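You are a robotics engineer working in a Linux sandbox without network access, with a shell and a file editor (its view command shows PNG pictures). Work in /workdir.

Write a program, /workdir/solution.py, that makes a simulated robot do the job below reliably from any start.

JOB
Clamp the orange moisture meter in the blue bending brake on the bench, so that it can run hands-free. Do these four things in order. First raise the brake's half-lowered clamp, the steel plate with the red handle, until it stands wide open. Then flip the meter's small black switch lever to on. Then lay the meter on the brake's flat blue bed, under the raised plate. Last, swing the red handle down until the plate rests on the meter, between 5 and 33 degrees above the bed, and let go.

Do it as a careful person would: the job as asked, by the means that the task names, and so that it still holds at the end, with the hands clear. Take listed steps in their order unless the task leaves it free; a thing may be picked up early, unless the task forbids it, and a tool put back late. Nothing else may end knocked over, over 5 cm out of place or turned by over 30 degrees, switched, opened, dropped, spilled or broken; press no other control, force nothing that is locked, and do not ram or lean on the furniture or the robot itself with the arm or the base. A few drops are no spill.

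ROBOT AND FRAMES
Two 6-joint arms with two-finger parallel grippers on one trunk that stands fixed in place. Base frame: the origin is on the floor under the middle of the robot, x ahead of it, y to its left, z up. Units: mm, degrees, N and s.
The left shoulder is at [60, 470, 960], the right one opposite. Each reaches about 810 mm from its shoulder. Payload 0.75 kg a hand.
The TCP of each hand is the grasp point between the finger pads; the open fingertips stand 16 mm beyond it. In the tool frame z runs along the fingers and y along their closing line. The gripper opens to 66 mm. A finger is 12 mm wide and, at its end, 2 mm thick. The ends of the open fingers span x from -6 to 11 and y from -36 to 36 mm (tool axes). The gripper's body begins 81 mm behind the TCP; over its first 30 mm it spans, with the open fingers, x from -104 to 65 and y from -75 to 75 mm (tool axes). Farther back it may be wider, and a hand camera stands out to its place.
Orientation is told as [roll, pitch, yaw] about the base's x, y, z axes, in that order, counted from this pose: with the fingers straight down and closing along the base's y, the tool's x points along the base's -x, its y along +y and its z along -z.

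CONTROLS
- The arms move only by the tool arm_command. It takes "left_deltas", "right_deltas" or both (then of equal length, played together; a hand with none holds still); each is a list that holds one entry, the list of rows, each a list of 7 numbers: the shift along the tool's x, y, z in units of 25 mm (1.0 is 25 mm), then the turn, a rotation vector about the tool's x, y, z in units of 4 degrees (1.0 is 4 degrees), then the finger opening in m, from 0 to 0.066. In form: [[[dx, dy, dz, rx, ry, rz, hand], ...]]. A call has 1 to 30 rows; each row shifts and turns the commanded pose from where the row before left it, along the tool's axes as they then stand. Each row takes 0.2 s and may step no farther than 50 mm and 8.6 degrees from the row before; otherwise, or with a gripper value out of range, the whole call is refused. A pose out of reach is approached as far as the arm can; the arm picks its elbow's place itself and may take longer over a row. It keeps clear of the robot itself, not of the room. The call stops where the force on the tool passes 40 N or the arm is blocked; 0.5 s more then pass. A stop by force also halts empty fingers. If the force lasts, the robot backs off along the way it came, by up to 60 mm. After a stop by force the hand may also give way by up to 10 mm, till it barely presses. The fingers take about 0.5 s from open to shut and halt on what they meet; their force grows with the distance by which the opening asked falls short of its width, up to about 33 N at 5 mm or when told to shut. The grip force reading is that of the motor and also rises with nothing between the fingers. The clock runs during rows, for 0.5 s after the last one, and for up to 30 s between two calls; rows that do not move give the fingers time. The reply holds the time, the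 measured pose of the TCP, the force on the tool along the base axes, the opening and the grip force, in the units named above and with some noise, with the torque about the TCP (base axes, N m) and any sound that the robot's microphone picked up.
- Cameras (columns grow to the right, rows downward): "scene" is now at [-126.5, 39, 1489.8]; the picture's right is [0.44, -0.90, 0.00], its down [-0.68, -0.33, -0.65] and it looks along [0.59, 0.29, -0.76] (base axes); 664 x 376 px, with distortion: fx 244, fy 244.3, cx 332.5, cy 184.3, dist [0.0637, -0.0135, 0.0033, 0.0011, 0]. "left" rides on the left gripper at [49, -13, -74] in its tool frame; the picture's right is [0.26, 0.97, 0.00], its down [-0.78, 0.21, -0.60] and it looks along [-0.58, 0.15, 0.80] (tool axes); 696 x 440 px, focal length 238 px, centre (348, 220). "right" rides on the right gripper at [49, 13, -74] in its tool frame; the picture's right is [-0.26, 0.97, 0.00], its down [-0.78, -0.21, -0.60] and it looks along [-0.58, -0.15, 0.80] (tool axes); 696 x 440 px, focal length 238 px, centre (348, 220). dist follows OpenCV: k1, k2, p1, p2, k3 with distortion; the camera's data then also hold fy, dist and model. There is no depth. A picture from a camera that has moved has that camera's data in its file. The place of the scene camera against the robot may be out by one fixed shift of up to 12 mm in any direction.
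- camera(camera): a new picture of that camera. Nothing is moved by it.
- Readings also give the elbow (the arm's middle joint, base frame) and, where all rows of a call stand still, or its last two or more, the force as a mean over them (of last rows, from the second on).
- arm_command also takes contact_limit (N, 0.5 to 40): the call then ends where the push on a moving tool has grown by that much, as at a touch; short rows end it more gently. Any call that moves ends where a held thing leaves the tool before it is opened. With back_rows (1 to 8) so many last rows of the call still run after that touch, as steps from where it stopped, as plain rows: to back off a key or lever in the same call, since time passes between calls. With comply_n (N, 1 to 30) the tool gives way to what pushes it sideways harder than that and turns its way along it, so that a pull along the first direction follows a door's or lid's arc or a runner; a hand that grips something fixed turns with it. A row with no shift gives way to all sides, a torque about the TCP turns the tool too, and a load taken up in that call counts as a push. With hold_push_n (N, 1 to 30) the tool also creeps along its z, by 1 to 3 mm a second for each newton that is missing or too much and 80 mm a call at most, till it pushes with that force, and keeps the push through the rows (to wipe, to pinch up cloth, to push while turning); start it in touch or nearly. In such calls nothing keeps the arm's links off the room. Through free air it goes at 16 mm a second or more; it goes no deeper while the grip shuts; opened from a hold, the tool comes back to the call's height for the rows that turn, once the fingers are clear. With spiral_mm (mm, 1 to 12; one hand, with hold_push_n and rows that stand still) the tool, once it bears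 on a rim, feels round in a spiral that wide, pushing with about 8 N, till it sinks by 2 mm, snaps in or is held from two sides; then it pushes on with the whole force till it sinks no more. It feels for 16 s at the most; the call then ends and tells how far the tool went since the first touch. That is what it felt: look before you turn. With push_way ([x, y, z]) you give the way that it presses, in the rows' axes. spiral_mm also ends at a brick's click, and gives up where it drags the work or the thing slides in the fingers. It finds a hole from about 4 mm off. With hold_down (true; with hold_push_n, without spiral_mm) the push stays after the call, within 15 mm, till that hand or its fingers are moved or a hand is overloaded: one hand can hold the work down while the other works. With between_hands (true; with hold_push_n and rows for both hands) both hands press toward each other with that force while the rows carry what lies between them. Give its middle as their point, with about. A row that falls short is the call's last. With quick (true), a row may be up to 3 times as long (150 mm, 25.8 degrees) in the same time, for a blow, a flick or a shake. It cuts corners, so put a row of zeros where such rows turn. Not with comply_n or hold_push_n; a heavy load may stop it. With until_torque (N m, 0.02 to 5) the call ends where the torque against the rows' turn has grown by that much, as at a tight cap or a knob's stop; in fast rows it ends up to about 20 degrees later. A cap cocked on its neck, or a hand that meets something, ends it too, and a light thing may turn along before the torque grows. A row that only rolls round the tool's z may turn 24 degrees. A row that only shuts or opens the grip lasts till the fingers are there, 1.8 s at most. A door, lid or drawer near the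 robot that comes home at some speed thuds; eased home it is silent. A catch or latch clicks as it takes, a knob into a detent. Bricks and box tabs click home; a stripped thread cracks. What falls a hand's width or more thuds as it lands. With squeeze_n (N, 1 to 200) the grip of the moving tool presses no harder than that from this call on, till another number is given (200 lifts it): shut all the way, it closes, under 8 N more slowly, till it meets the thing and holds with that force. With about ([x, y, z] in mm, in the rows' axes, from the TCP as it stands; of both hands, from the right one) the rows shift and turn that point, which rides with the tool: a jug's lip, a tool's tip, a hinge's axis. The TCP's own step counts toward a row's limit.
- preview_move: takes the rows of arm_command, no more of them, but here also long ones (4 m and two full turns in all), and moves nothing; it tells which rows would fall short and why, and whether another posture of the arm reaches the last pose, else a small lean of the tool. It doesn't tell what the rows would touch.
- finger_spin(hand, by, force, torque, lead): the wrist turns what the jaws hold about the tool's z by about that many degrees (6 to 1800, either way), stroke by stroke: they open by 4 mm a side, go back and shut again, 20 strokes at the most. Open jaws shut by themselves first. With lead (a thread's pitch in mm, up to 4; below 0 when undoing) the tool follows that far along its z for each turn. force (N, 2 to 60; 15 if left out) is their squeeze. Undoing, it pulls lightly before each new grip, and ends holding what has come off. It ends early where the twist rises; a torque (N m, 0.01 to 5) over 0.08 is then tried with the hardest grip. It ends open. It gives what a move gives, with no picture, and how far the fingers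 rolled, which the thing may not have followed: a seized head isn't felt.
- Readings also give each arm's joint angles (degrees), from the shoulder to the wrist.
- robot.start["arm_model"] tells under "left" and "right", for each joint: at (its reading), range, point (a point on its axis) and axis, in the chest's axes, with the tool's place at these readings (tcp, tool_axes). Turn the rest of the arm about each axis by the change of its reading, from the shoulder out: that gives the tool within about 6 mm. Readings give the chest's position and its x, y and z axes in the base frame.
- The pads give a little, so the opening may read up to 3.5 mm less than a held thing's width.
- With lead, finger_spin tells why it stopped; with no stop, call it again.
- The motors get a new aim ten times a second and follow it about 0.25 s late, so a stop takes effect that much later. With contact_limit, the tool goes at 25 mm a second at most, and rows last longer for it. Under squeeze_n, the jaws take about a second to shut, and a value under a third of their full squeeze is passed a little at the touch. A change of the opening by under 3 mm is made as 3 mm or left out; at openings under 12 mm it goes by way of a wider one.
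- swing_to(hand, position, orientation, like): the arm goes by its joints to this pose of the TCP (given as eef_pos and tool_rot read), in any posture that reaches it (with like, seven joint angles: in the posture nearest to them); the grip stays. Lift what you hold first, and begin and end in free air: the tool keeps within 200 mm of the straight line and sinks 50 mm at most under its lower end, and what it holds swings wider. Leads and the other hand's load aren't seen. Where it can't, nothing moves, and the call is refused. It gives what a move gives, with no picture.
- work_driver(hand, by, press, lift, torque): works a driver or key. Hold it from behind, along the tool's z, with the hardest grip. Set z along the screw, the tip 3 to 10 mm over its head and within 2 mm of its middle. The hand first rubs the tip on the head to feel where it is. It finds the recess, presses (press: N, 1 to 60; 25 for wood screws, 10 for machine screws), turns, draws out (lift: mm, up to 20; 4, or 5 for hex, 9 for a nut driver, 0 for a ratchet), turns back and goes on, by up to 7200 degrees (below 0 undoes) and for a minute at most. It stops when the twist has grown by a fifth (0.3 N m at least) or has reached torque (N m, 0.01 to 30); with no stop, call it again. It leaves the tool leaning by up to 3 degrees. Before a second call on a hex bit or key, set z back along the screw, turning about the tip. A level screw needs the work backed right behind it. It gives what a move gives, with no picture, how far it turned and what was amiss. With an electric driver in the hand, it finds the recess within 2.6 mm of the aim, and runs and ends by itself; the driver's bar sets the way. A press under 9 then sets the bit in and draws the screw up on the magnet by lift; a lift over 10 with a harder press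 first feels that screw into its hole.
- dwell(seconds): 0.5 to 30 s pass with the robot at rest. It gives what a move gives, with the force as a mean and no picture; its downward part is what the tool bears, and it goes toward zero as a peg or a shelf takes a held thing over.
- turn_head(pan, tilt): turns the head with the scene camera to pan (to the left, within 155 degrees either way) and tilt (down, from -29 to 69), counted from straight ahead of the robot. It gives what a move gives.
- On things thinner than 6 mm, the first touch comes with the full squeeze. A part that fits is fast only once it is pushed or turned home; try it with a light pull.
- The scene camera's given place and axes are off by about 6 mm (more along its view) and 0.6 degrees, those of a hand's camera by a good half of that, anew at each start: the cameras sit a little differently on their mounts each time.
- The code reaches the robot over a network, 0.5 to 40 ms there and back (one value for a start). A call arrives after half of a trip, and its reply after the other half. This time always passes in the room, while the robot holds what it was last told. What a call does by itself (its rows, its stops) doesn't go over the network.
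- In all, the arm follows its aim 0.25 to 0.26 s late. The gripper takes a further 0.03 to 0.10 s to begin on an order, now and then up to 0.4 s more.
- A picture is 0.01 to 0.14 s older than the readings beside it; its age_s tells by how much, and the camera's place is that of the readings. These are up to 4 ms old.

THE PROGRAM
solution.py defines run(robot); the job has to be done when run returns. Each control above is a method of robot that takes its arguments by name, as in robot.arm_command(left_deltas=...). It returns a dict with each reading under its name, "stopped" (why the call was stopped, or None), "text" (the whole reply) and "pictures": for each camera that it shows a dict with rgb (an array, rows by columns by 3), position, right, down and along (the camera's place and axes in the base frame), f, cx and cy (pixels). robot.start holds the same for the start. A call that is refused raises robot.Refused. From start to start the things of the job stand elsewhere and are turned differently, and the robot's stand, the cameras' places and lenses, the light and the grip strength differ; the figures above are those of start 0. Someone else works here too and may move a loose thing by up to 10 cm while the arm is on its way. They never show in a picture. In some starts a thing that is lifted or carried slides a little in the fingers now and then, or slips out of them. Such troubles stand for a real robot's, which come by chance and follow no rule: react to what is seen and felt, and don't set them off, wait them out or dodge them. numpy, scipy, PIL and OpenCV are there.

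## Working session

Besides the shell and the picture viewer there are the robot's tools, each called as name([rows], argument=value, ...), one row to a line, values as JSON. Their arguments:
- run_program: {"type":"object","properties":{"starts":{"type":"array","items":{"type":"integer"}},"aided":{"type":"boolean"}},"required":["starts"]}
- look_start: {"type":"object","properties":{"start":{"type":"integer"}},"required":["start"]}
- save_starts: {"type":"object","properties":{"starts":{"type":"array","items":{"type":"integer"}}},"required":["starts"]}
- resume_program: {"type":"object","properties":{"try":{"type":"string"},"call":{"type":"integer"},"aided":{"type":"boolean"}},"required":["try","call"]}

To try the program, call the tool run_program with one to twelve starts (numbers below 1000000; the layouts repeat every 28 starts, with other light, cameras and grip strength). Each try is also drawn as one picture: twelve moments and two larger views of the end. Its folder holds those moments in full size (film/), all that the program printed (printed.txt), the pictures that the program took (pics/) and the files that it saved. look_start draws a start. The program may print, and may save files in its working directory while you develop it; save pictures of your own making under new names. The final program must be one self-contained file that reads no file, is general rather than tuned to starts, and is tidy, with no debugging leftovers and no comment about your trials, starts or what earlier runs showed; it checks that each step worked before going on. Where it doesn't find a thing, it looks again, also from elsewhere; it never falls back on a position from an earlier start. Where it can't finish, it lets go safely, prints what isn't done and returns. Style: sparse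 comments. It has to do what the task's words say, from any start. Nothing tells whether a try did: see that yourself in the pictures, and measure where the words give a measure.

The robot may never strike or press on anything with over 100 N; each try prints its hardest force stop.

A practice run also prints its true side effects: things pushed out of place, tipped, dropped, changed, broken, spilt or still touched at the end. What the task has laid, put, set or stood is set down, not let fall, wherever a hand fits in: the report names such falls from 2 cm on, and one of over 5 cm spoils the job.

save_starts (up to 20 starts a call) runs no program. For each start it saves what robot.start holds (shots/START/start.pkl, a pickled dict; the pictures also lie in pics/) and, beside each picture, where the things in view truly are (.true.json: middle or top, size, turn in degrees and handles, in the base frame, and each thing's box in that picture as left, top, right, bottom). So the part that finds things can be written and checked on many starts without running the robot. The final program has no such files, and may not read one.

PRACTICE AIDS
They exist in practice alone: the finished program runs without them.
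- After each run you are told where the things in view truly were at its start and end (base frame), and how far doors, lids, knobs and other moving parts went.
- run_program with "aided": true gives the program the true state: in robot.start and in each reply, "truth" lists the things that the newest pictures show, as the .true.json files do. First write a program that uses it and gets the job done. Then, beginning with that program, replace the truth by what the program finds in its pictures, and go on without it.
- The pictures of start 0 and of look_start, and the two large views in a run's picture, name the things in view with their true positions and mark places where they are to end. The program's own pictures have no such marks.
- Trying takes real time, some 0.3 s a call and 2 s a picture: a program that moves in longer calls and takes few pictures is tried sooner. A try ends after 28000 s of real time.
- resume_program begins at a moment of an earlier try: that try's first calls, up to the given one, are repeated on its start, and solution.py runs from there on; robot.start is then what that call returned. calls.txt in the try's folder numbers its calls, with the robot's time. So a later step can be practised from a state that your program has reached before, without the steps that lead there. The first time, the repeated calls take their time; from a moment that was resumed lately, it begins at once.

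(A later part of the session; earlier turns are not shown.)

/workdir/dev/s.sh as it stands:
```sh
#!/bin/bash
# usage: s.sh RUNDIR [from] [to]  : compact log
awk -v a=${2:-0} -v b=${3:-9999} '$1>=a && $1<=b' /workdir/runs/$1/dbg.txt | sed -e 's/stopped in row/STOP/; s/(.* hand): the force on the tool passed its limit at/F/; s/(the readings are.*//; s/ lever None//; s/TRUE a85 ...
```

```bash
cd /workdir; dev/s.sh 010_start7 | head -150; cat runs/010_start7/printed.txt
```

```text
2 SURVEY True be 51/0.72 br 200/0.73 cl 104/0.66 me 22/0.77 di 11/0.80 a35.3 (-203.9,-254.1,0.0|-73.6) TRUE a35.0 TRUE (-204.2,-252.8,0.0|-74.0) tilt0 sw-25
2 == swing 85.0
3 r n 12 t 6.0 at [ 195.8 -405.3 1149.6] F [ 6 0 11] o 65.9 
4 l n 30 t 14.1 at [ 245.4 344.8 1104.4] F [ -6 10 -10] o 65.9 
5 l n 19 t 18.4 at [ 433.1 168.1 1077.4] F [ 2 -2 5] o 65.9 
6 LOOK l [-17.3 9.5 -2.3 -1.5 0.6 -0.4] be 43/0.77 br 367/0.73 cl 244/0.59 me 40/0.69 di 34/0.72 a34.8 (-205.3,-254.7,0.0|-74.1) tcp [-175.8 64.9 213.5] t75 off TRUE a35.0 TRUE (-204.2,-252.8,0.0|-74.0) tilt0 sw-25
7 l n 9 t 21.1 at [ 477.2 183.8 1067.2] F [-11 13 -2] o 65.9 
8 LOOK l [ 0.7 1.2 0.4 -0.6 -0.3 -0.3] be 40/0.66 br 365/0.70 cl 240/0.61 me 0/0.79 di 0/0.00 a35.5 (-205.3,-254.7,0.0|-74.1) tcp [-165.6 126.6 206. ] t76 NOMETER TRUE a35.0 TRUE (-204.2,-252.8,0.0|-74.0) tilt0 sw-25
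9 l n 3 t 22.5 at [ 491.5 187.6 1064.2] F [-10 12 -2] o 65.9 
10 l n 5 t 24.2 at [ 491.8 187.4 1064.7] F [-8 10 -2] o 44.1 
11 l n 6 t 26.0 at [ 515.4 197.8 1055.9] F [-12 13 -1] o 44.1 
12 l n 5 t 27.7 at [ 516.5 196.8 1057.3] F [-11 11 1] o 12.1 
13 l n 19 t 32.0 at [ 519.1 268.9 1068.8] F [ 24 -19 1] o 12.1 
14 l n 1 t 32.7 at [ 519.2 273.2 1067.8] F [ 25 -18 1] o 12.1 
15 l n 1 t 33.4 at [ 519.3 274.4 1067.4] F [ 24 -18 2] o 12.1 
16 l n 1 t 34.1 at [ 519.5 274.2 1067.4] F [ 5 -2 -3] o 12.1 
17 l n 5 t 36.3 at [ 519.6 274.1 1067.4] F [-1 0 -1] o 44.1 
18 l n 8 t 38.4 at [ 467.6 253.4 1086.3] F [ 13 -12 -1] o 44.1 
19 l n 5 t 40.5 at [ 467.6 253.3 1086.4] F [0 0 0] o 65.9 
20 LOOK l [-2.3 -4.8 1.4 1.1 0.1 0.6] be 0/0.00 br 375/0.61 cl 211/0.59 me 0/0.00 di 0/0.00 a82.7 (-205.3,-254.7,0.0|-74.1) tcp [-230.1 132.2 226.2] t70 NOMETER TRUE (-204.2,-252.8,0.0|-74.0) tilt0 sw-25
21 l n 30 t 47.5 at [ 172.7 371.4 1123.4] F [ 6 -6 8] o 65.9 
22 l n 5 t 49.0 at [ 175.1 412.1 1151.7] F [ 0 -3 -5] o 65.9 
23 SURVEY True be 51/0.72 br 207/0.78 cl 92/0.79 me 22/0.77 di 11/0.82 a84.5 (-203.8,-254.2,0.0|-73.6) TRUE (-204.2,-252.8,0.0|-74.0) tilt0 sw-25
23 == find_meter
24 SURVEY True be 51/0.72 br 207/0.78 cl 92/0.78 me 22/0.77 di 11/0.82 a84.6 (-203.8,-254.2,0.0|-73.5) TRUE (-204.2,-252.8,0.0|-74.0) tilt0 sw-25
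24 == carry right g-2 t15 c-1 (-215.0,-225.0,0.0|0.0)
24 == take right g-2 t15 c-1
25 r n 28 t 61.2 at [392.1 -22.7 952.8] F [-13 -21 -3] o 65.9 
26 LOOK r [-14.7 10.4 3.1 1.3 1.3 -2. ] be 76/0.78 br 255/0.74 cl 14/0.89 me 106/0.76 di 44/0.92 a84.6 (-185.5,-246.2,0.0|-73.6) tcp [ -1.8 -46.2 94.3] t14 off TRUE (-175.2,-241.8,0.0|-74.0) tilt0 sw-25
26 !! take Trouble("the meter isn't where it was")
26 !! carry Trouble("the meter isn't where it was")
27 r n 28 t 68.8 at [ 185.6 -393.8 1152.5] F [6 5 9] o 65.9 
27 == find_meter
28 SURVEY True be 51/0.79 br 207/0.78 cl 92/0.79 me 20/0.72 di 10/0.77 a84.7 (-127.5,-224.9,0.0|-73.4) TRUE (-129.2,-223.9,0.0|-73.0) tilt0 sw-25
28 == carry right g2 t30 c+1 (-170.0,-225.0,0.0|-75.0)
28 == take right g2 t30 c+1
29 r n 30 t 78.1 at [435. -0.5 957.3] F [-14 -18 -2] o 65.9 
30 r n 3 t 79.2 at [452.1 6.5 948.2] F [ -8 -11 1] o 65.9 
31 LOOK r [ 1.6 -0.8 -0.9 0.6 0.2 0.4] be 100/0.83 br 358/0.75 me 131/0.77 di 69/0.89 a84.7 (-128.8,-224.6,0.0|-73.4) tcp [ 7.6 -28.5 85.7] t30 off TRUE (-129.2,-223.9,0.0|-73.0) tilt0 sw-25
32 r n 7 t 81.4 at [468.6 18.3 907.6] F [-15 -20 -1] o 65.9 
33 LOOK r [ 0.3 -1.5 -0.6 0.6 0. -0.1] be 87/0.87 br 243/0.67 me 176/0.71 di 97/0.88 a84.7 (-129.1,-225.4,0.0|-73.5) tcp [ 0.7 -10.2 45.4] t30 off TRUE (-129.2,-223.9,0.0|-73.0) tilt0 sw-25
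34 r n 9 t 84.0 at [480.2 19.9 881.1] F [-15 -20 1] o 65.9 
35 r n 5 t 85.7 at [480.9 20.5 881.1] F [-14 -20 0] o 55.4 
36 LOOK r held [ 0.8 -1.4 -2.8 -0.3 -0.2 0.2] be 25/0.86 br 126/0.69 me 147/0.53 di 110/0.87 a84.7 (-127.6,-227.1,-2.5|-73.7) tcp [ 0.2 1.9 19.1] t30 off TRUE (-128.2,-224.8,0.0|-74.0) tilt0 sw-25
37 r n 15 t 89.3 at [439.6 17.6 879.1] F [17 25 0] o 55.4 
38 LOOK r held [-0.7 1. 2.3 0.5 0.6 -0.4] be 61/0.79 br 184/0.68 me 145/0.54 di 109/0.85 a84.7 (-170.8,-227.4,0.6|-76.0) tcp [ 0.2 2.1 19.2] t28 off TRUE (-171.3,-225.6,0.0|-76.0) tilt1 sw-25
39 r n 4 t 90.9 at [435.1 20.5 882.9] F [-1 1 -2] o 55.4 
40 LOOK r held [-0.5 0.3 -0.1 -0.4 -0.3 -0.1] be 58/0.67 br 183/0.74 me 145/0.55 di 109/0.86 a84.7 (-174.9,-225.5,2.1|-75.1) tcp [ 0.2 2.1 19.2] t28 off TRUE (-174.3,-223.7,1.0|-75.0) tilt1 sw-25
41 r n 5 t 92.6 at [438.4 19. 891. ] F [ -7 -10 -8] o 55.4 
42 LOOK r held [ 0.4 1. 0.1 -0.8 -0.3 0.3] be 64/0.56 br 208/0.75 me 145/0.56 di 109/0.85 a84.7 (-170.5,-226.5,10.2|-75.0) tcp [ 0.2 2.1 19.2] t28 off TRUE (-170.3,-225.7,9.0|-75.0) tilt1 sw-25
42 == set_down right g2 t30 c+1 (-170.0,-225.0,0.0|-75.0)
43 r n 5 t 94.3 at [439.7 21.5 884.5] F [13 23 -2] o 55.4 
44 LOOK r held [-0.1 -0. 0.3 0.1 0. -0.1] be 61/0.56 br 205/0.75 me 145/0.54 di 109/0.85 a84.7 (-169.6,-224.3,3.9|-75.5) tcp [ 0.2 2.1 19.3] t28 off TRUE (-170.3,-223.7,2.0|-75.0) tilt2 sw-25
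45 r n 2 t 95.5 at [439.9 22.1 881.4] F [10 19 0] o 55.4 
46 LOOK r held [ 0.1 -0.3 -0.1 0.1 0.2 -0.1] be 54/0.61 br 199/0.73 me 147/0.55 di 112/0.84 a84.7 (-169.5,-223.9,0.8|-75.2) tcp [ 0.2 1.8 18.9] t30 off TRUE (-169.3,-223.7,0.0|-75.0) tilt1 sw-25
46 == let_go right
47 r n 1 t 96.4 at [441.7 22. 882.1] F [ 6 11 -3] o 55.4 
48 r n 5 t 98.1 at [442.2 23.3 882.8] F [ 8 14 -2] o 65.5 
49 r n 6 t 99.8 at [430.2 20.3 905.9] F [15 23 -4] o 65.5 
50 r n 7 t 101.7 at [406. 12.4 947.7] F [13 22 -2] o 65.5 
51 LOOK r [-0.6 -0.8 0.1 0.6 0.1 0.4] be 91/0.88 br 339/0.72 me 132/0.82 di 70/0.90 a84.7 (-167.6,-224.7,0.0|-75.0) tcp [ -0.3 -35.7 86.2] t31 off TRUE (-167.3,-223.7,0.0|-75.0) tilt0 sw-25
51 == carry right g-14 t15 c-1 (-215.0,-225.0,0.0|0.0)
51 == take right g-14 t15 c-1
52 r n 30 t 108.5 at [405.7 6.3 985.8] F [-18 -27 -8] o 65.5 
53 r n 3 t 109.7 at [406.6 11.6 974.7] F [-2 -3 3] o 65.5 
54 LOOK r [-0.8 2.6 1.2 -0.9 -0.5 0. ] be 61/0.84 br 401/0.77 cl 53/0.68 me 112/0.78 di 45/0.90 a84.9 (-167.6,-224.3,0.0|-75.1) tcp [ -2.2 -34.9 114.3] t16 off TRUE (-167.3,-223.7,0.0|-75.0) tilt0 sw-25
55 r n 6 t 111.7 at [420.3 15.1 907.2] F [1 3 6] o 65.5 
56 LOOK r [-2. -0.7 -0.9 -0. 0.3 -0.3] be 44/0.89 br 318/0.69 cl 6/0.56 me 136/0.68 di 58/0.89 a84.9 (-169.9,-224.7,0.0|-75.0) tcp [ 1.1 -20.5 44.8] t15 TRUE (-167.3,-223.7,0.0|-75.0) tilt0 sw-25
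57 r n 4 t 113.4 at [424.4 15.9 880. ] F [ -8 -10 5] o 65.5 
58 r n 5 t 115.1 at [425.3 16.2 880.1] F [-6 -7 5] o 55.4 
59 LOOK r held [-2. -1.3 -0.3 0.5 -0.5 0.1] be 36/0.93 br 181/0.61 me 109/0.54 di 65/0.65 a84.9 (-170.4,-226.8,0.2|-74.4) tcp [ -0.2 -14.3 18. ] t15 TRUE (-166.3,-224.7,0.0|-75.0) tilt0 sw-25
60 r n 22 t 117.7 at [425.1 15.1 891.9] F [-12 -16 -4] o 55.4 STOP 9 F 40 N (the reading stopped in row 9 (right hand)=the force on the tool passed its limit at 40 N 
61 LOOK r held [-3.9 -0.2 0.3 0.2 0.1 0. ] be 37/0.88 br 210/0.61 me 109/0.56 di 66/0.66 a84.9 (-173.0,-226.5,12.5|-72.8) tcp [ -0.2 -14.3 18. ] t15 TRUE (-164.2,-224.9,11.0|-73.0) tilt1 sw-25
62 r n 16 t 119.0 at [419. 16. 901.4] F [-6 -8 0] o 55.4 STOP 3 F 40 N (the reading stopped in row 3 (right hand)=the force on the tool passed its limit at 40 N 
63 LOOK r held [ 3.5 1.2 0.7 -0.5 0.6 -0.1] be 35/0.73 br 186/0.62 me 108/0.60 di 66/0.65 a84.9 (-171.8,-223.9,22.4|-72.0) tcp [ -0.1 -14.3 17.9] t15 TRUE (-167.2,-223.0,21.0|-72.0) tilt0 sw-25
64 r n 17 t 120.3 at [421.3 16.8 907.7] F [-18 -28 -5] o 55.4 STOP 3 F 40 N (the reading stopped in row 3 (right hand)=the force on the tool passed its limit at 40 N 
65 LOOK r held [ 2.6 -0.1 -0.7 0. -0.6 0.1] be 34/0.70 br 278/0.69 cl 1/0.70 me 109/0.61 di 66/0.65 a84.9 (-170.2,-224.0,27.5|-71.2) tcp [ -0.1 -14.3 17.9] t15 TRUE (-168.1,-223.1,27.0|-71.0) tilt1 sw-25
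66 r n 17 t 124.5 at [414. 6.1 912.3] F [16 22 -2] o 55.4 
67 LOOK r held [ 1.3 -1.8 -4.4 0.5 -0.6 0.1] be 43/0.78 br 423/0.66 cl 26/0.56 me 108/0.62 di 66/0.65 a84.9 (-181.1,-231.7,28.8|-50.3) tcp [ -0. -14.3 17.9] t15 TRUE (-180.1,-230.1,32.0|-51.0) tilt1 sw-25
68 r n 11 t 127.6 at [404.5 -14.6 907.9] F [19 23 -2] o 55.4 
69 LOOK r held [ 1.4 2.4 -0.8 0.5 0.3 -0.6] be 70/0.60 br 413/0.65 cl 23/0.25 me 110/0.56 di 66/0.67 a84.9 (-196.8,-243.8,27.5|-19.0) tcp [ -0.5 -14.3 18.2] t15 TRUE (-196.1,-244.1,33.0|-19.0) tilt1 sw-25
70 r n 9 t 130.2 at [389.6 8.3 898.3] F [-16 -20 -3] o 55.4 
71 LOOK r held [-0.5 -0.3 6.5 -1. 0.4 -0.1] be 52/0.87 br 216/0.69 me 110/0.50 di 66/0.64 a84.9 (-218.6,-223.1,24.7|1.0) tcp [ -0.4 -14.4 18.2] t15 TRUE (-217.9,-222.5,23.0|1.0) tilt1 sw-25
71 == set_down right g-14 t15 c-1 (-215.0,-225.0,0.0|0.0)
72 r n 7 t 132.3 at [395. 8.8 888.7] F [0 1 3] o 55.4 
73 r n 3 t 133.4 at [392.7 6. 883. ] F [16 22 -3] o 55.4 
74 LOOK r held [ 0.5 0.1 0.7 -0.2 0.2 -0. ] be 46/0.86 br 185/0.55 me 110/0.45 di 65/0.62 a84.9 (-214.4,-225.1,3.8|0.6) tcp [ -0.4 -14.4 18.2] t15 TRUE (-213.9,-224.5,3.0|1.0) tilt0 sw-25
75 r n 3 t 134.8 at [392.3 6. 879.9] F [18 23 0] o 55.8 
76 LOOK r held [-0.5 -0. -0.9 0.2 0.2 -0.1] be 44/0.83 br 179/0.59 me 110/0.45 di 65/0.61 a84.9 (-215.7,-224.8,-0.7|0.4) tcp [ -0.4 -14.4 18.2] t15 TRUE (-214.9,-224.5,0.0|1.0) tilt0 sw-25
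76 == let_go right
77 r n 1 t 135.7 at [392.2 6.5 879. ] F [-7 -7 -6] o 55.4 
78 r n 5 t 137.2 at [392. 6.9 879.1] F [7 9 0] o 65.5 
79 r n 4 t 138.5 at [394. 2. 908.4] F [-2 -1 -9] o 65.5 
80 r n 5 t 140.0 at [391.8 -14.9 956. ] F [-2 0 -8] o 65.5 
81 LOOK r [ 1. 0.6 1.9 -0. -0.1 0.4] be 107/0.85 br 314/0.73 cl 45/0.71 me 116/0.68 di 46/0.92 a85.1 (-214.5,-224.0,0.0|0.4) tcp [ -0.7 -35.6 96.3] t16 off TRUE (-214.0,-224.5,0.0|0.0) tilt0 sw-25
81 == flip left g36 t0 c-1 g-15 t50 c+1
81 == take left g36 t0 c-1
82 r n 28 t 146.5 at [ 178.8 -399.8 1146.9] F [ 6 4 10] o 65.5 
83 l n 30 t 153.1 at [ 311.5 100.9 1023.2] F [-16 16 -8] o 65.9 
84 l n 10 t 155.6 at [393.4 57. 957.9] F [-19 25 -8] o 65.9 
85 LOOK l [ 3.9 0.5 3.1 -0.4 -0.1 1.4] be 73/0.92 br 236/0.70 me 100/0.81 di 65/0.94 a85.1 (-214.4,-225.3,0.0|0.5) tcp [ 4.6 37.4 99.3] t-0 off TRUE (-214.0,-224.5,0.0|0.0) tilt0 sw-25
86 l n 8 t 157.9 at [393.4 55.9 911. ] F [ 4 -4 5] o 65.9 
87 l n 2 t 158.9 at [392.6 56. 906. ] F [ 5 -5 4] o 65.9 
88 l n 2 t 159.8 at [391. 57.6 906.4] F [-15 20 -4] o 65.9 
89 LOOK l [-0.4 -3. -1.1 0.1 -0. 0.1] be 62/0.92 br 109/0.72 me 108/0.63 di 93/0.84 a85.1 (-214.7,-228.0,0.0|0.4) tcp [-1.8 37.3 43.7] t1 off TRUE (-214.0,-224.5,0.0|0.0) tilt0 sw-25
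90 l n 5 t 161.5 at [394.1 50.2 889.6] F [ 4 -5 6] o 65.9 
91 l n 3 t 162.6 at [401.6 58.6 885.6] F [-7 8 1] o 65.9 
92 l n 3 t 163.8 at [394. 54.1 883.6] F [0 1 3] o 65.9 
93 l n 5 t 165.5 at [393.9 54.1 883.4] F [ 0 -1 6] o 55.8 
94 LOOK l held [ 0.3 0.2 0.2 -0.2 0.2 0.1] be 57/0.92 br 70/0.66 me 87/0.70 di 83/0.80 a85.1 (-213.1,-228.3,0.9|0.2) tcp [ 0. 37.3 21. ] t-0 off TRUE (-213.0,-224.5,0.0|0.0) tilt0 sw-25
95 l n 1 t 166.4 at [394.5 53.9 883.5] F [ 12 -11 15] o 55.8 
96 r n 21 t 171.1 at [ 396.9 -116.5 969.7] F [-13 -8 0] o 65.5 
97 LOOK r [ 1.2 -4.9 -0.6 0.9 -0.7 -0.9] be 118/0.91 br 30/0.54 me 72/0.68 di 30/0.88 a85.1 (-214.1,-223.7,0.0|0.1) tcp [ 3.8 -143. 107.5] t51 off TRUE (-212.0,-225.5,0.0|0.0) tilt0 sw-25
98 r n 9 t 173.6 at [394.3 -68.3 932.9] F [-12 -10 1] o 65.5 
99 LOOK r [ 1.3 1.2 2. -0.8 -0.2 0.2] be 69/0.86 br 15/0.45 me 90/0.67 di 43/0.84 a85.1 (-214.1,-224.2,0.0|0.4) tcp [ 1.1 -88.2 73.3] t49 off TRUE (-212.0,-225.5,0.0|0.0) tilt0 sw-25
99 == stroke right g-15 t50 c+1
100 r n 5 t 175.7 at [397.1 -65.9 936. ] F [-10 -8 1] o 0.0 
101 r n 5 t 177.2 at [393.1 -50.3 917.8] F [-14 -11 2] o 0.0 
102 r n 2 t 178.1 at [394.8 -49.7 917.5] F [-13 -9 3] o 0.0 
103 r n 2 t 179.0 at [395.7 -49.7 918. ] F [-6 -5 4] o 0.0 
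104 r n 15 t 182.5 at [401.6 -17.5 917.9] F [-11 -15 2] o 0.0 heard=click
105 r n 7 t 184.4 at [394.5 -50.8 905.5] F [14 12 -6] o 0.0 
106 r n 8 t 186.6 at [394.9 -91.5 949.1] F [14 11 -5] o 0.0 
107 r n 5 t 188.5 at [393.7 -92.5 947.8] F [ 8 6 -6] o 65.9 
108 r n 22 t 193.4 at [ 183.5 -404.4 1155.2] F [5 4 8] o 65.9 
109 LOOK l held [-0.6 0.4 -0.5 0.1 -0. -0. ] be 57/0.92 br 71/0.64 me 87/0.69 di 83/0.78 a85.1 (-213.7,-228.4,0.2|-0.2) tcp [-0. 37.3 20.8] t-1 ON TRUE (-213.0,-225.5,0.0|0.0) tilt0 sw25
109 == let_go left
110 l n 1 t 194.3 at [393.8 54.1 882.9] F [-1 1 6] o 55.8 
111 l n 5 t 196.2 at [394.1 53.5 882.6] F [ 8 -10 2] o 65.5 
112 l n 5 t 197.7 at [392.7 52.9 898. ] F [-11 12 -7] o 65.5 
113 l n 7 t 199.6 at [393.5 53.8 947.2] F [ 1 -2 -7] o 65.5 
114 LOOK l [ 0.9 1.9 1.6 0. 0.1 -0.1] be 71/0.93 br 222/0.74 me 101/0.79 di 70/0.93 a85.1 (-213.1,-226.3,0.0|-0.1) tcp [ 0. 36.7 87.2] t1 ON TRUE (-213.0,-225.5,0.0|0.0) tilt0 sw25
114 == carry right g-10 t60 c+1 (-60.0,-146.0,100.0|-30.0)
114 == take right g-10 t60 c+1
115 l n 30 t 206.8 at [ 128.7 275.4 1191. ] F [ 7 -6 9] o 65.5 
116 l n 11 t 209.5 at [ 175.8 412.9 1159.1] F [ 5 -2 10] o 65.5 
117 r n 25 t 215.1 at [394.2 -57.2 918. ] F [-12 -10 3] o 65.9 
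118 LOOK r [ 4.3 -0.3 -0.6 -1.1 1.8 0. ] be 86/0.85 br 105/0.68 me 112/0.72 di 54/0.75 a85.1 (-213.4,-225.9,0.0|-0.1) tcp [ 4.1 -76.9 55.8] t59 TRUE (-213.0,-225.5,0.0|0.0) tilt0 sw25
119 r n 7 t 217.2 at [395.6 -12. 906.5] F [-13 -10 4] o 65.9 
120 LOOK r [ 0.2 -0.2 -0.2 -0. 0.3 0.1] be 89/0.87 br 179/0.65 me 144/0.76 di 67/0.92 a85.1 (-213.2,-225.0,0.0|-0.3) tcp [ 1.4 -32.6 44.7] t60 ON TRUE (-213.0,-225.5,0.0|0.0) tilt0 sw25
121 r n 9 t 219.7 at [396. 11.1 881.5] F [-11 -12 5] o 65.9 
122 r n 5 t 221.4 at [396.4 11.9 881.5] F [-11 -11 4] o 55.4 
123 LOOK r held [-0.4 -0.6 -0.5 -0.1 -0.2 -0.1] be 72/0.90 br 127/0.60 me 123/0.65 di 91/0.89 a85.1 (-211.9,-225.4,0.3|-0.8) tcp [ 0.3 -8.6 19.2] t60 ON TRUE (-211.0,-224.5,0.0|0.0) tilt0 sw25
124 r n 13 t 224.5 at [398.7 7.5 913.2] F [-2 0 0] o 10.9 STOP 9 (right hand): the held thing left the tool; the commanded pose is now the stopped in row 9 (right hand)=the held thing left the tool; the commanded pose is now the m
124 !! carry Trouble('the meter slipped out of the fingers')
124 == let_go right
125 r n 1 t 225.2 at [397.9 7.5 913.2] F [-11 -9 0] o 10.9 
126 r n 5 t 227.1 at [398.5 7.9 913.8] F [-5 -5 2] o 65.5 
127 r n 8 t 229.2 at [395.9 -12.5 926.1] F [14 13 -7] o 65.5 
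128 r n 9 t 231.6 at [394.1 -55. 954.4] F [15 12 -5] o 65.5 
Trying again: the meter isn't where it was.
Trying again: the meter slipped out of the fingers.
```

```bash
cd /workdir; for s in 26 22 6; do echo "##### $s"; cat runs/010_start$s/printed.txt; dev/s.sh 010_start$s | grep -B9 -A2 '!! \(swing\|take\)'; done
```

```text
##### 26
Trying again: the hand's camera doesn't show the brake.
85 == lower_clamp
85 == swing 18.75
86 r n 26 t 164.7 at [ 202. -407.6 1162.9] F [4 2 6] o 65.4 
87 l n 30 t 171.4 at [ 383.4 163.2 1092.8] F [-6 12 -7] o 65.4 
88 l n 4 t 172.7 at [ 417.8 189.1 1091.3] F [-8 14 -4] o 65.4 
89 LOOK l [-2.6 -9.1 5.6 2.4 3.3 0.7] be 6/0.43 br 272/0.54 cl 213/0.68 me 78/0.68 di 27/0.56 a84.4 (-60.3,-146.1,100.0|-23.7) tcp [-151.2 86.9 137.8] t46 TRUE (-60.6,-143.9,100.0|-24.0) tilt0 sw25
90 l n 7 t 175.0 at [ 447.1 196.1 1076.5] F [ 1 -5 5] o 65.4 
91 l n 2 t 175.9 at [ 451. 193.7 1080.5] F [-7 9 -4] o 65.4 
92 LOOK l [ 0.3 -1.8 0.1 0.5 0. 0.1] be 0/0.00 br 334/0.50 cl 212/0.59 me 91/0.58 di 33/0.56 a84.0 (-59.3,-147.5,100.0|-24.0) tcp [-125. 112.5 121.5] t44 TRUE (-60.6,-143.9,100.0|-24.0) tilt0 sw25
92 !! swing Trouble("the hand's camera doesn't show the brake")
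92 !! lower_clamp Trouble("the hand's camera doesn't show the brake")
93 l n 30 t 183.2 at [ 256.6 209.9 1307. ] F [ 7 -5 12] o 65.4 
##### 22
Trying again: the fingers don't get down round the meter.
Trying again: the hand's camera doesn't show the brake.
26 == carry right g-22 t38 c+1 (-60.0,-146.0,100.0|-60.0)
26 == take right g-22 t38 c+1
27 r n 30 t 71.1 at [ 401.5 -154.8 994.3] F [ -9 -11 -2] o 66.0 
28 r n 8 t 73.2 at [394.7 -92. 939.2] F [ -6 -11 2] o 66.0 
29 LOOK r [ 4. 3.9 -1. 0.5 0.9 -1.8] be 122/0.92 br 389/0.75 me 116/0.75 di 59/0.84 a85.0 (-132.1,-236.5,0.0|-57.9) tcp [ 15.3 -58.1 78.6] t38 off TRUE (-131.5,-236.4,0.0|-58.0) tilt0 sw-25
30 r n 7 t 75.5 at [406.6 -64.2 904.9] F [ -9 -13 2] o 66.0 
31 LOOK r [-0. -0.1 1. -0. -0.1 -0. ] be 100/0.85 br 284/0.74 me 142/0.81 di 79/0.90 a85.0 (-131.7,-236.8,0.0|-58.0) tcp [ -1.3 -39. 46.4] t38 off TRUE (-131.5,-236.4,0.0|-58.0) tilt0 sw-25
32 r n 9 t 78.1 at [432.3 -56.6 901. ] F [-12 -13 16] o 66.0 
33 r n 11 t 80.8 at [383.3 -80.3 923.1] F [10 14 -4] o 66.0 
33 !! take Trouble("the fingers don't get down round the meter")
33 !! carry Trouble("the fingers don't get down round the meter")
34 r n 30 t 87.5 at [ 302.8 -343.4 1137.5] F [8 7 8] o 66.0 
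--
152 r n 9 t 298.6 at [ 469.8 14.8 1028.1] F [11 15 -1] o 66.0 
153 LOOK r [ 1. 0.4 0.4 -0. 0.3 -0.1] be 107/0.78 br 375/0.81 cl 70/0.45 me 115/0.93 di 58/0.83 a84.3 (-47.7,-142.8,100.0|-60.0) tcp [ 2.3 -63.7 69. ] t45 ON TRUE (-48.6,-143.2,100.0|-60.0) tilt0 sw25
153 == lower_clamp
153 == swing 16.0
154 r n 30 t 305.5 at [ 198.8 -399.8 1154.4] F [8 1 9] o 66.0 
155 r n 1 t 306.3 at [ 197.8 -399.7 1153.9] F [8 1 9] o 66.0 
156 l n 30 t 313.1 at [ 354.4 153.6 1099.4] F [-5 12 -5] o 66.0 
157 l n 5 t 314.6 at [ 403.6 182.1 1098.3] F [-6 13 -2] o 66.0 
158 LOOK l [-1.1 -3.1 2.7 -0.9 -1.6 -0.6] be 0/0.00 br 239/0.47 cl 223/0.58 me 58/0.63 di 24/0.58 a84.1 (-46.4,-147.2,100.0|-59.4) tcp [-178.7 -39.1 141.4] t71 TRUE (-48.6,-143.2,100.0|-60.0) tilt0 sw25
158 !! swing Trouble("the hand's camera doesn't show the brake")
158 !! lower_clamp Trouble("the hand's camera doesn't show the brake")
159 l n 28 t 321.3 at [ 199. 407.1 1152.8] F [ 4 -6 10] o 66.0 
##### 6
Trying again: the fingers don't get down round the meter.
49 r n 30 t 105.8 at [423.7 -62.5 963.4] F [-18 -15 -3] o 66.0 
50 r n 2 t 106.7 at [426.4 -51.1 947.6] F [-21 -17 -4] o 66.0 
51 LOOK r [ -0.6 -12.3 12.5 0.6 4.3 1.3] be 98/0.84 br 188/0.56 me 95/0.82 di 60/0.87 a85.7 (-198.1,-225.1,0.0|-135.1) tcp [ 6.1 88.9 99.1] t-33 off TRUE (-196.6,-225.4,0.0|-135.0) tilt0 sw-25
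52 r n 9 t 109.2 at [404.6 -30.3 900.8] F [12 10 2] o 66.0 
53 r n 2 t 110.1 at [399.5 -33.2 893.6] F [17 15 -3] o 66.0 
54 r n 2 t 111.0 at [400.8 -31.2 904.9] F [ 0 1 -8] o 66.0 
55 LOOK r [-0.5 -2.2 -1.5 1.2 0. -0.7] be 91/0.89 br 93/0.59 me 134/0.79 di 91/0.94 a85.7 (-197.9,-226.3,0.0|-135.1) tcp [ 1.7 48.7 42.4] t-30 off TRUE (-196.6,-225.4,0.0|-135.0) tilt0 sw-25
56 r n 4 t 112.5 at [395.1 -21.1 894.9] F [-3 -3 4] o 66.0 
57 r n 8 t 114.6 at [420.8 -50.3 952.1] F [-17 -13 -5] o 66.0 
57 !! take Trouble("the fingers don't get down round the meter")
57 !! flip Trouble("the fingers don't get down round the meter")
58 r n 30 t 121.2 at [ 191.9 -419.1 1164.5] F [5 4 6] o 66.0 
```

```bash
cd /workdir; dev/s.sh 010_start22 30 48; echo; dev/s.sh 010_start6 44 75; ls runs/010_start22 | head -30
```

```text
30 r n 7 t 75.5 at [406.6 -64.2 904.9] F [ -9 -13 2] o 66.0 
31 LOOK r [-0. -0.1 1. -0. -0.1 -0. ] be 100/0.85 br 284/0.74 me 142/0.81 di 79/0.90 a85.0 (-131.7,-236.8,0.0|-58.0) tcp [ -1.3 -39. 46.4] t38 off TRUE (-131.5,-236.4,0.0|-58.0) tilt0 sw-25
32 r n 9 t 78.1 at [432.3 -56.6 901. ] F [-12 -13 16] o 66.0 
33 r n 11 t 80.8 at [383.3 -80.3 923.1] F [10 14 -4] o 66.0 
33 !! take Trouble("the fingers don't get down round the meter")
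33 !! carry Trouble("the fingers don't get down round the meter")
34 r n 30 t 87.5 at [ 302.8 -343.4 1137.5] F [8 7 8] o 66.0 
35 r n 13 t 90.7 at [ 198.6 -403.9 1152.2] F [ 7 4 10] o 66.0 
35 == find_meter
36 SURVEY True be 64/0.74 br 222/0.71 cl 100/0.77 me 27/0.68 di 12/0.78 a85.0 (-133.4,-233.6,0.0|-55.9) TRUE (-134.4,-232.6,0.0|-56.0) tilt0 sw-25
36 == carry right g2 t30 c+1 (-200.0,-225.0,0.0|-135.0)
36 == take right g2 t30 c+1
37 r n 30 t 99.7 at [ 405.2 -137.4 1014.9] F [ -9 -12 -3] o 66.0 
38 r n 10 t 102.2 at [407.8 -62.8 943.1] F [ -9 -13 0] o 66.0 
39 LOOK r [-0.8 -0.5 0.2 0. -0.4 -0.3] be 128/0.85 br 407/0.72 me 123/0.78 di 65/0.89 a85.0 (-134.5,-233.4,0.0|-56.5) tcp [ 1.4 -37.7 83.8] t30 off TRUE (-134.4,-232.6,0.0|-56.0) tilt0 sw-25
40 r n 7 t 104.6 at [434.8 -51.7 904.6] F [-12 -13 2] o 66.0 
41 r n 2 t 105.5 at [428.4 -46.6 903.7] F [6 6 4] o 66.0 
42 LOOK r [ 0.5 0.5 -0.4 -0.5 0.2 0.2] be 94/0.82 br 278/0.70 me 162/0.79 di 88/0.91 a85.0 (-134.7,-233.6,0.0|-56.4) tcp [-1. -9.7 43.6] t29 off TRUE (-134.4,-232.6,0.0|-56.0) tilt0 sw-25
43 r n 6 t 107.5 at [441. -41.9 880.1] F [-12 -13 2] o 66.0 
44 r n 5 t 109.3 at [441.8 -41. 880.4] F [-12 -15 0] o 55.4 
45 LOOK r held [ 0.7 0.8 -0.2 -0.8 -0.3 0.2] be 51/0.66 br 175/0.65 me 155/0.60 di 102/0.86 a85.0 (-132.4,-234.0,-0.0|-56.7) tcp [ 0.3 3.2 20.7] t30 off TRUE (-132.5,-232.5,0.0|-57.0) tilt0 sw-25
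46 r n 16 t 113.3 at [419. -41.4 894.6] F [-11 -18 -2] o 55.4 
47 LOOK r held [ 0.3 -0.4 1.6 0.7 -0.3 -0.4] be 72/0.83 br 220/0.65 me 155/0.61 di 102/0.88 a85.0 (-156.0,-234.0,15.5|-82.9) tcp [ 0.3 3.2 21.1] t29 off TRUE (-156.5,-233.8,15.0|-83.0) tilt0 sw-25
48 r n 18 t 117.7 at [392. -35.3 896.6] F [ -9 -23 -3] o 55.4 

44 l n 7 t 86.5 at [332.8 34. 912.4] F [ 10 -14 -5] o 66.0 
45 l n 7 t 88.5 at [313.5 53. 945. ] F [ 8 -13 -4] o 66.0 
46 LOOK l [ 1.7 1.1 1.2 -0.1 0.5 0.1] be 108/0.77 br 176/0.69 me 103/0.81 di 50/0.94 a85.7 (-197.0,-226.4,0.0|-134.9) tcp [ -1. -74.1 85.3] t31 off TRUE (-196.6,-225.4,0.0|-135.0) tilt0 sw-25
46 == flip right g36 t-30 c-1 g-12 t37 c+1
46 == take right g36 t-30 c-1
47 l n 30 t 95.3 at [ 201.5 224.7 1128.1] F [ 8 -9 7] o 66.0 
48 l n 17 t 99.3 at [ 179.5 389.9 1161.1] F [ 3 -4 -1] o 66.0 
49 r n 30 t 105.8 at [423.7 -62.5 963.4] F [-18 -15 -3] o 66.0 
50 r n 2 t 106.7 at [426.4 -51.1 947.6] F [-21 -17 -4] o 66.0 
51 LOOK r [ -0.6 -12.3 12.5 0.6 4.3 1.3] be 98/0.84 br 188/0.56 me 95/0.82 di 60/0.87 a85.7 (-198.1,-225.1,0.0|-135.1) tcp [ 6.1 88.9 99.1] t-33 off TRUE (-196.6,-225.4,0.0|-135.0) tilt0 sw-25
52 r n 9 t 109.2 at [404.6 -30.3 900.8] F [12 10 2] o 66.0 
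53 r n 2 t 110.1 at [399.5 -33.2 893.6] F [17 15 -3] o 66.0 
54 r n 2 t 111.0 at [400.8 -31.2 904.9] F [ 0 1 -8] o 66.0 
55 LOOK r [-0.5 -2.2 -1.5 1.2 0. -0.7] be 91/0.89 br 93/0.59 me 134/0.79 di 91/0.94 a85.7 (-197.9,-226.3,0.0|-135.1) tcp [ 1.7 48.7 42.4] t-30 off TRUE (-196.6,-225.4,0.0|-135.0) tilt0 sw-25
56 r n 4 t 112.5 at [395.1 -21.1 894.9] F [-3 -3 4] o 66.0 
57 r n 8 t 114.6 at [420.8 -50.3 952.1] F [-17 -13 -5] o 66.0 
57 !! take Trouble("the fingers don't get down round the meter")
57 !! flip Trouble("the fingers don't get down round the meter")
58 r n 30 t 121.2 at [ 191.9 -419.1 1164.5] F [5 4 6] o 66.0 
59 r n 1 t 121.8 at [ 191.5 -419.4 1164.2] F [5 5 7] o 66.0 
59 == find_meter
60 SURVEY True be 50/0.70 br 194/0.75 cl 83/0.76 me 23/0.71 di 11/0.82 a85.7 (-195.5,-225.8,0.0|-135.2) TRUE (-196.6,-225.4,0.0|-135.0) tilt0 sw-25
60 == flip right g36 t-40 c-1 g-10 t28 c+1
60 == take right g36 t-40 c-1
61 r n 30 t 131.2 at [428.3 -74.2 977.1] F [-20 -16 -4] o 66.0 
62 r n 3 t 132.3 at [429.7 -57.6 944.3] F [-19 -14 -1] o 66.0 
63 LOOK r [ 1.5 0.1 2.8 0.4 -0.4 0.6] be 108/0.87 br 215/0.59 me 103/0.77 di 60/0.93 a85.7 (-197.8,-225.5,0.0|-135.0) tcp [-1.9 88.1 86.1] t-40 off TRUE (-196.6,-225.4,0.0|-135.0) tilt0 sw-25
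64 r n 7 t 134.4 at [404.9 -33.5 907.5] F [4 4 5] o 66.0 
65 LOOK r [ 0.4 -0.1 -0.2 0.1 0.3 -0.4] be 93/0.88 br 130/0.57 me 132/0.79 di 83/0.94 a85.7 (-197.7,-226.2,0.0|-135.0) tcp [-1.3 52.2 46.4] t-40 off TRUE (-196.6,-225.4,0.0|-135.0) tilt0 sw-25
66 r n 5 t 136.2 at [393. -23.2 881.5] F [3 2 5] o 66.0 
67 r n 5 t 137.9 at [392.9 -23.1 880.7] F [10 7 8] o 55.5 
68 LOOK r held [-0. 0.1 -0.2 -0. -0.1 -0.4] be 73/0.87 br 81/0.57 me 114/0.81 di 83/0.93 a85.7 (-197.4,-226.0,-0.2|-134.7) tcp [ 0.3 36.2 19.5] t-41 off TRUE (-196.6,-225.4,0.0|-135.0) tilt0 sw-25
69 r n 1 t 138.7 at [392.9 -23. 880.4] F [-17 -16 4] o 55.5 
70 l n 30 t 145.3 at [ 246.4 115. 1111.4] F [1 0 7] o 66.0 
71 l n 7 t 147.2 at [279.6 61. 986.6] F [ 1 -1 6] o 66.0 
72 LOOK l [ 7. 2.7 3.8 -1.3 2.8 -0.6] be 77/0.69 br 218/0.83 me 71/0.74 di 39/0.80 a85.7 (-195.8,-224.0,0.0|-134.8) tcp [ 14.3 -100.4 129.4] t27 off TRUE (-196.6,-224.4,0.0|-135.0) tilt0 sw-25
73 l n 7 t 149.3 at [314.4 58.4 941.5] F [ 0 -2 6] o 66.0 
74 l n 2 t 150.2 at [304.6 54.9 938.4] F [ 2 -5 5] o 66.0 
75 l n 2 t 151.1 at [305.3 53. 941.5] F [-4 9 -2] o 66.0 
calls.txt
dbg.txt
film
film.png
fit_002_scene.jpg
fit_007_left.jpg
fit_009_left.jpg
fit_022_left.jpg
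fit_025_scene.jpg
fit_026_scene.jpg
fit_029_right.jpg
fit_031_right.jpg
fit_036_scene.jpg
fit_039_right.jpg
fit_042_right.jpg
fit_045_right.jpg
fit_047_right.jpg
fit_049_right.jpg
fit_051_right.jpg
fit_055_right.jpg
fit_057_right.jpg
fit_062_right.jpg
fit_065_right.jpg
fit_067_right.jpg
fit_070_right.jpg
fit_074_left.jpg
fit_077_left.jpg
fit_086_right.jpg
fit_091_right.jpg
fit_095_left.jpg
```

```bash
cd /workdir; for d in runs/009* runs/010*; do dev/s.sh $(basename $d) | awk '/== swing/{f=1} /SURVEY/{f=0} f&&/LOOK/' | sed -e 's/.*\] be/be/; s/ (.*TRUE a/ TRUE a/; s/ (.*//' ; done | awk '{print}' | sort -t/ -k3 | head -50
```

```text
be 0/0.00 br 239/0.47 cl 223/0.58 me 58/0.63 di 24/0.58 a84.1
be 0/0.00 br 334/0.50 cl 212/0.59 me 91/0.58 di 33/0.56 a84.0
147 LOOK l [-0.5 -0.6 -1.2 0.1 -0.2 -0. ] br 340/0.73 cl 291/0.50 me 50/0.01 di 31/0.00 a0.1 TRUE a0.0 TRUE
21 LOOK l [-3.6 -6.3 1.2 1.1 -0.2 1. ] br 298/0.79 cl 214/0.51 me 0/0.00 di 0/0.00 a82.1
141 LOOK l [ 0.3 1.8 2.1 -0.8 0.4 -0.4] br 358/0.70 cl 286/0.51 me 47/0.01 di 36/0.00 a0.7 TRUE a0.0 TRUE
28 LOOK l [-0.1 -0.9 0.8 0.2 -0.5 0.1] br 233/0.77 cl 222/0.52 me 0/0.00 di 0/0.00 a72.8 TRUE a74.2 TRUE
41 LOOK l [-0.1 -1.5 0.6 -0.1 0.2 0.2] br 342/0.70 cl 211/0.52 me 0/0.00 di 0/0.00 a83.3
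6 LOOK l [ -2.6 8.6 -10.7 -0.3 4.1 2.5] br 314/0.70 cl 252/0.52 me 42/0.56 di 36/0.54 a35.1 TRUE a35.0 TRUE
151 LOOK l [ 1.4 1. 0.3 0.1 -0.5 0.1] br 162/0.68 cl 213/0.52 me 78/0.48 di 27/0.39 a83.1
146 LOOK l [ 0.3 -0.7 -0.1 0.5 -0.6 0.1] br 158/0.69 cl 219/0.52 me 80/0.48 di 27/0.39 a83.7
be 0/0.00 br 357/0.53 cl 209/0.59 me 92/0.60 di 32/0.57 a84.2
be 1/0.74 br 264/0.53 cl 211/0.58 me 90/0.54 di 28/0.59 a84.2
20 LOOK l [-3.4 -6.9 -0.8 0.6 -0.2 0.4] br 303/0.70 cl 207/0.53 me 0/0.00 di 0/0.00 a83.0
166 LOOK l [-0.4 -0.3 0.1 -0. -0.1 0.1] br 334/0.73 cl 261/0.53 me 43/0.01 di 29/0.00 a0.0 TRUE a0.0 TRUE
8 LOOK l [ 0.8 -1.5 -1.5 0.2 -0. 0.1] br 309/0.71 cl 246/0.53 me 5/0.49 di 0/0.00 a34.6 TRUE a35.0 TRUE
163 LOOK l [ 1.2 -0.9 -0.2 0.4 -0.4 0. ] br 206/0.72 cl 216/0.53 me 69/0.28 di 24/0.60 a83.5
123 LOOK l [ 0.1 -0.5 0.1 0.5 0.2 -0.1] br 206/0.66 cl 217/0.53 me 75/0.12 di 23/0.03 a83.8
be 6/0.43 br 272/0.54 cl 213/0.68 me 78/0.68 di 27/0.56 a84.4
be 0/0.00 br 247/0.54 cl 231/0.63 me 64/0.65 di 24/0.58 a84.5
20 LOOK l [-0.9 -1.9 -0.3 0.7 -0.2 0.8] br 300/0.76 cl 208/0.54 me 0/0.00 di 0/0.00 a83.5
9 LOOK l [ 0.9 -1. -1.4 -0.1 0. 0.1] br 312/0.71 cl 241/0.54 me 22/0.40 di 12/0.81 a34.7 TRUE a35.0 TRUE
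20 LOOK l [-2.4 -1.9 -0.6 0.4 -0.3 0.4] br 275/0.73 cl 214/0.54 me 3/0.90 di 0/0.00 a73.4 TRUE a74.2 TRUE
6 LOOK l [-4.3 15.3 -5.4 -0.7 2.6 2.8] br 312/0.70 cl 249/0.54 me 50/0.47 di 5/0.69 a35.2 TRUE a35.0 TRUE
be 0/0.00 br 294/0.55 cl 216/0.59 me 70/0.56 di 23/0.56 a84.7
be 9/0.14 br 271/0.55 cl 223/0.62 me 53/0.64 di 37/0.68 a82.9
9 LOOK l [ 1.5 -0.3 -1.5 -0.3 -0.3 0.1] br 309/0.68 cl 248/0.55 me 18/0.55 di 0/0.00 a34.6 TRUE a35.0 TRUE
169 LOOK l [ 0.6 0. -0.2 -0. 0. 0. ] br 359/0.74 cl 271/0.55 me 45/0.01 di 37/0.00 a0.4 TRUE a0.0 TRUE
147 LOOK l [-5. 3.5 -1.4 1.1 -0.3 2.8] br 195/0.70 cl 209/0.55 me 68/0.46 di 23/0.41 a83.9
be 0/0.00 br 446/0.56 cl 209/0.59 me 0/0.00 di 0/0.00 a83.2
be 0/0.00 br 293/0.56 cl 213/0.60 me 78/0.62 di 27/0.50 a83.3
26 LOOK l [-0.8 0.4 -0.5 -0.2 0.5 -0.3] br 274/0.71 cl 233/0.56 me 11/0.61 di 3/0.66 a74.0 TRUE a74.2 TRUE
8 LOOK l [ 2. 2.7 -0.1 -0.5 -0.1 0. ] br 314/0.71 cl 238/0.56 me 15/0.72 di 0/0.00 a35.6 TRUE a35.0 TRUE
162 LOOK l [ 3.7 4.9 0.1 -0.1 0.5 -0.5] br 291/0.68 cl 269/0.56 me 33/0.45 di 4/0.00 a18.9 TRUE a18.7 TRUE
160 LOOK l [-0.3 0.2 0.2 -0. 0.1 -0.1] br 363/0.71 cl 256/0.56 me 36/0.00 di 31/0.03 a0.2 TRUE a0.0 TRUE
158 LOOK l [ 3.8 3.4 1. -0.2 0.6 -0.7] br 295/0.67 cl 270/0.56 me 39/0.44 di 6/0.00 a18.8 TRUE a18.6 TRUE
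175 LOOK l [ 1.3 3. 0.2 -0.4 0.5 -0.5] br 318/0.70 cl 268/0.57 me 14/0.59 di 0/0.00 a20.0 TRUE a19.8 TRUE
180 LOOK l [-0.1 0.1 1.7 0.1 0.3 -0.3] br 349/0.70 cl 257/0.57 me 40/0.01 di 33/0.04 a0.7 TRUE a0.0 TRUE
be 0/0.00 br 369/0.58 cl 207/0.54 me 0/0.00 di 0/0.00 a83.3
19 LOOK l [-0.5 -4.5 -1. 0.9 -0.7 1.1] br 280/0.77 cl 200/0.58 me 0/0.00 di 0/0.00 a83.5
229 LOOK l [ 0.1 0.6 1.6 -0.3 0.5 -0.6] br 277/0.74 cl 264/0.58 me 31/0.54 di 3/0.00 a18.3 TRUE a17.8 TRUE
150 LOOK l [ 0.4 0.4 -0.1 -0.1 0. 0. ] br 357/0.73 cl 270/0.58 me 44/0.01 di 37/0.00 a0.4 TRUE a0.0 TRUE
6 LOOK l [-1.8 -0.6 0.8 0.1 0.5 0.5] br 325/0.73 cl 273/0.58 me 53/0.44 di 40/0.80 a35.2 TRUE a35.0 TRUE
be 11/0.70 br 354/0.59 cl 201/0.60 me 74/0.70 di 24/0.56 a83.7
be 0/0.00 br 267/0.59 cl 220/0.51 me 74/0.56 di 48/0.58 a84.6
218 LOOK l [ 1.8 1. -1.6 0.3 -0. -0.4] br 128/0.71 cl 211/0.59 me 87/0.36 di 26/0.57 a84.9
6 LOOK l [ 3.4 -4.8 8.1 -1.3 -1.5 0.9] br 321/0.74 cl 269/0.60 me 41/0.41 di 29/0.91 a35.3 TRUE a35.0 TRUE
118 LOOK l [ 6.2 -0.7 5.1 -2.4 -2.7 1.6] br 199/0.62 cl 210/0.60 me 68/0.12 di 21/0.03 a84.7
be 4/0.30 br 264/0.61 cl 210/0.62 me 92/0.56 di 28/0.53 a83.4
be 0/0.00 br 375/0.61 cl 211/0.59 me 0/0.00 di 0/0.00 a82.7
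5 LOOK l [ 0. -3. 5.2 -0.8 -1.3 -0.9] br 310/0.76 cl 264/0.61 me 56/0.58 di 26/0.60 a35.1 TRUE a35.0 TRUE
```

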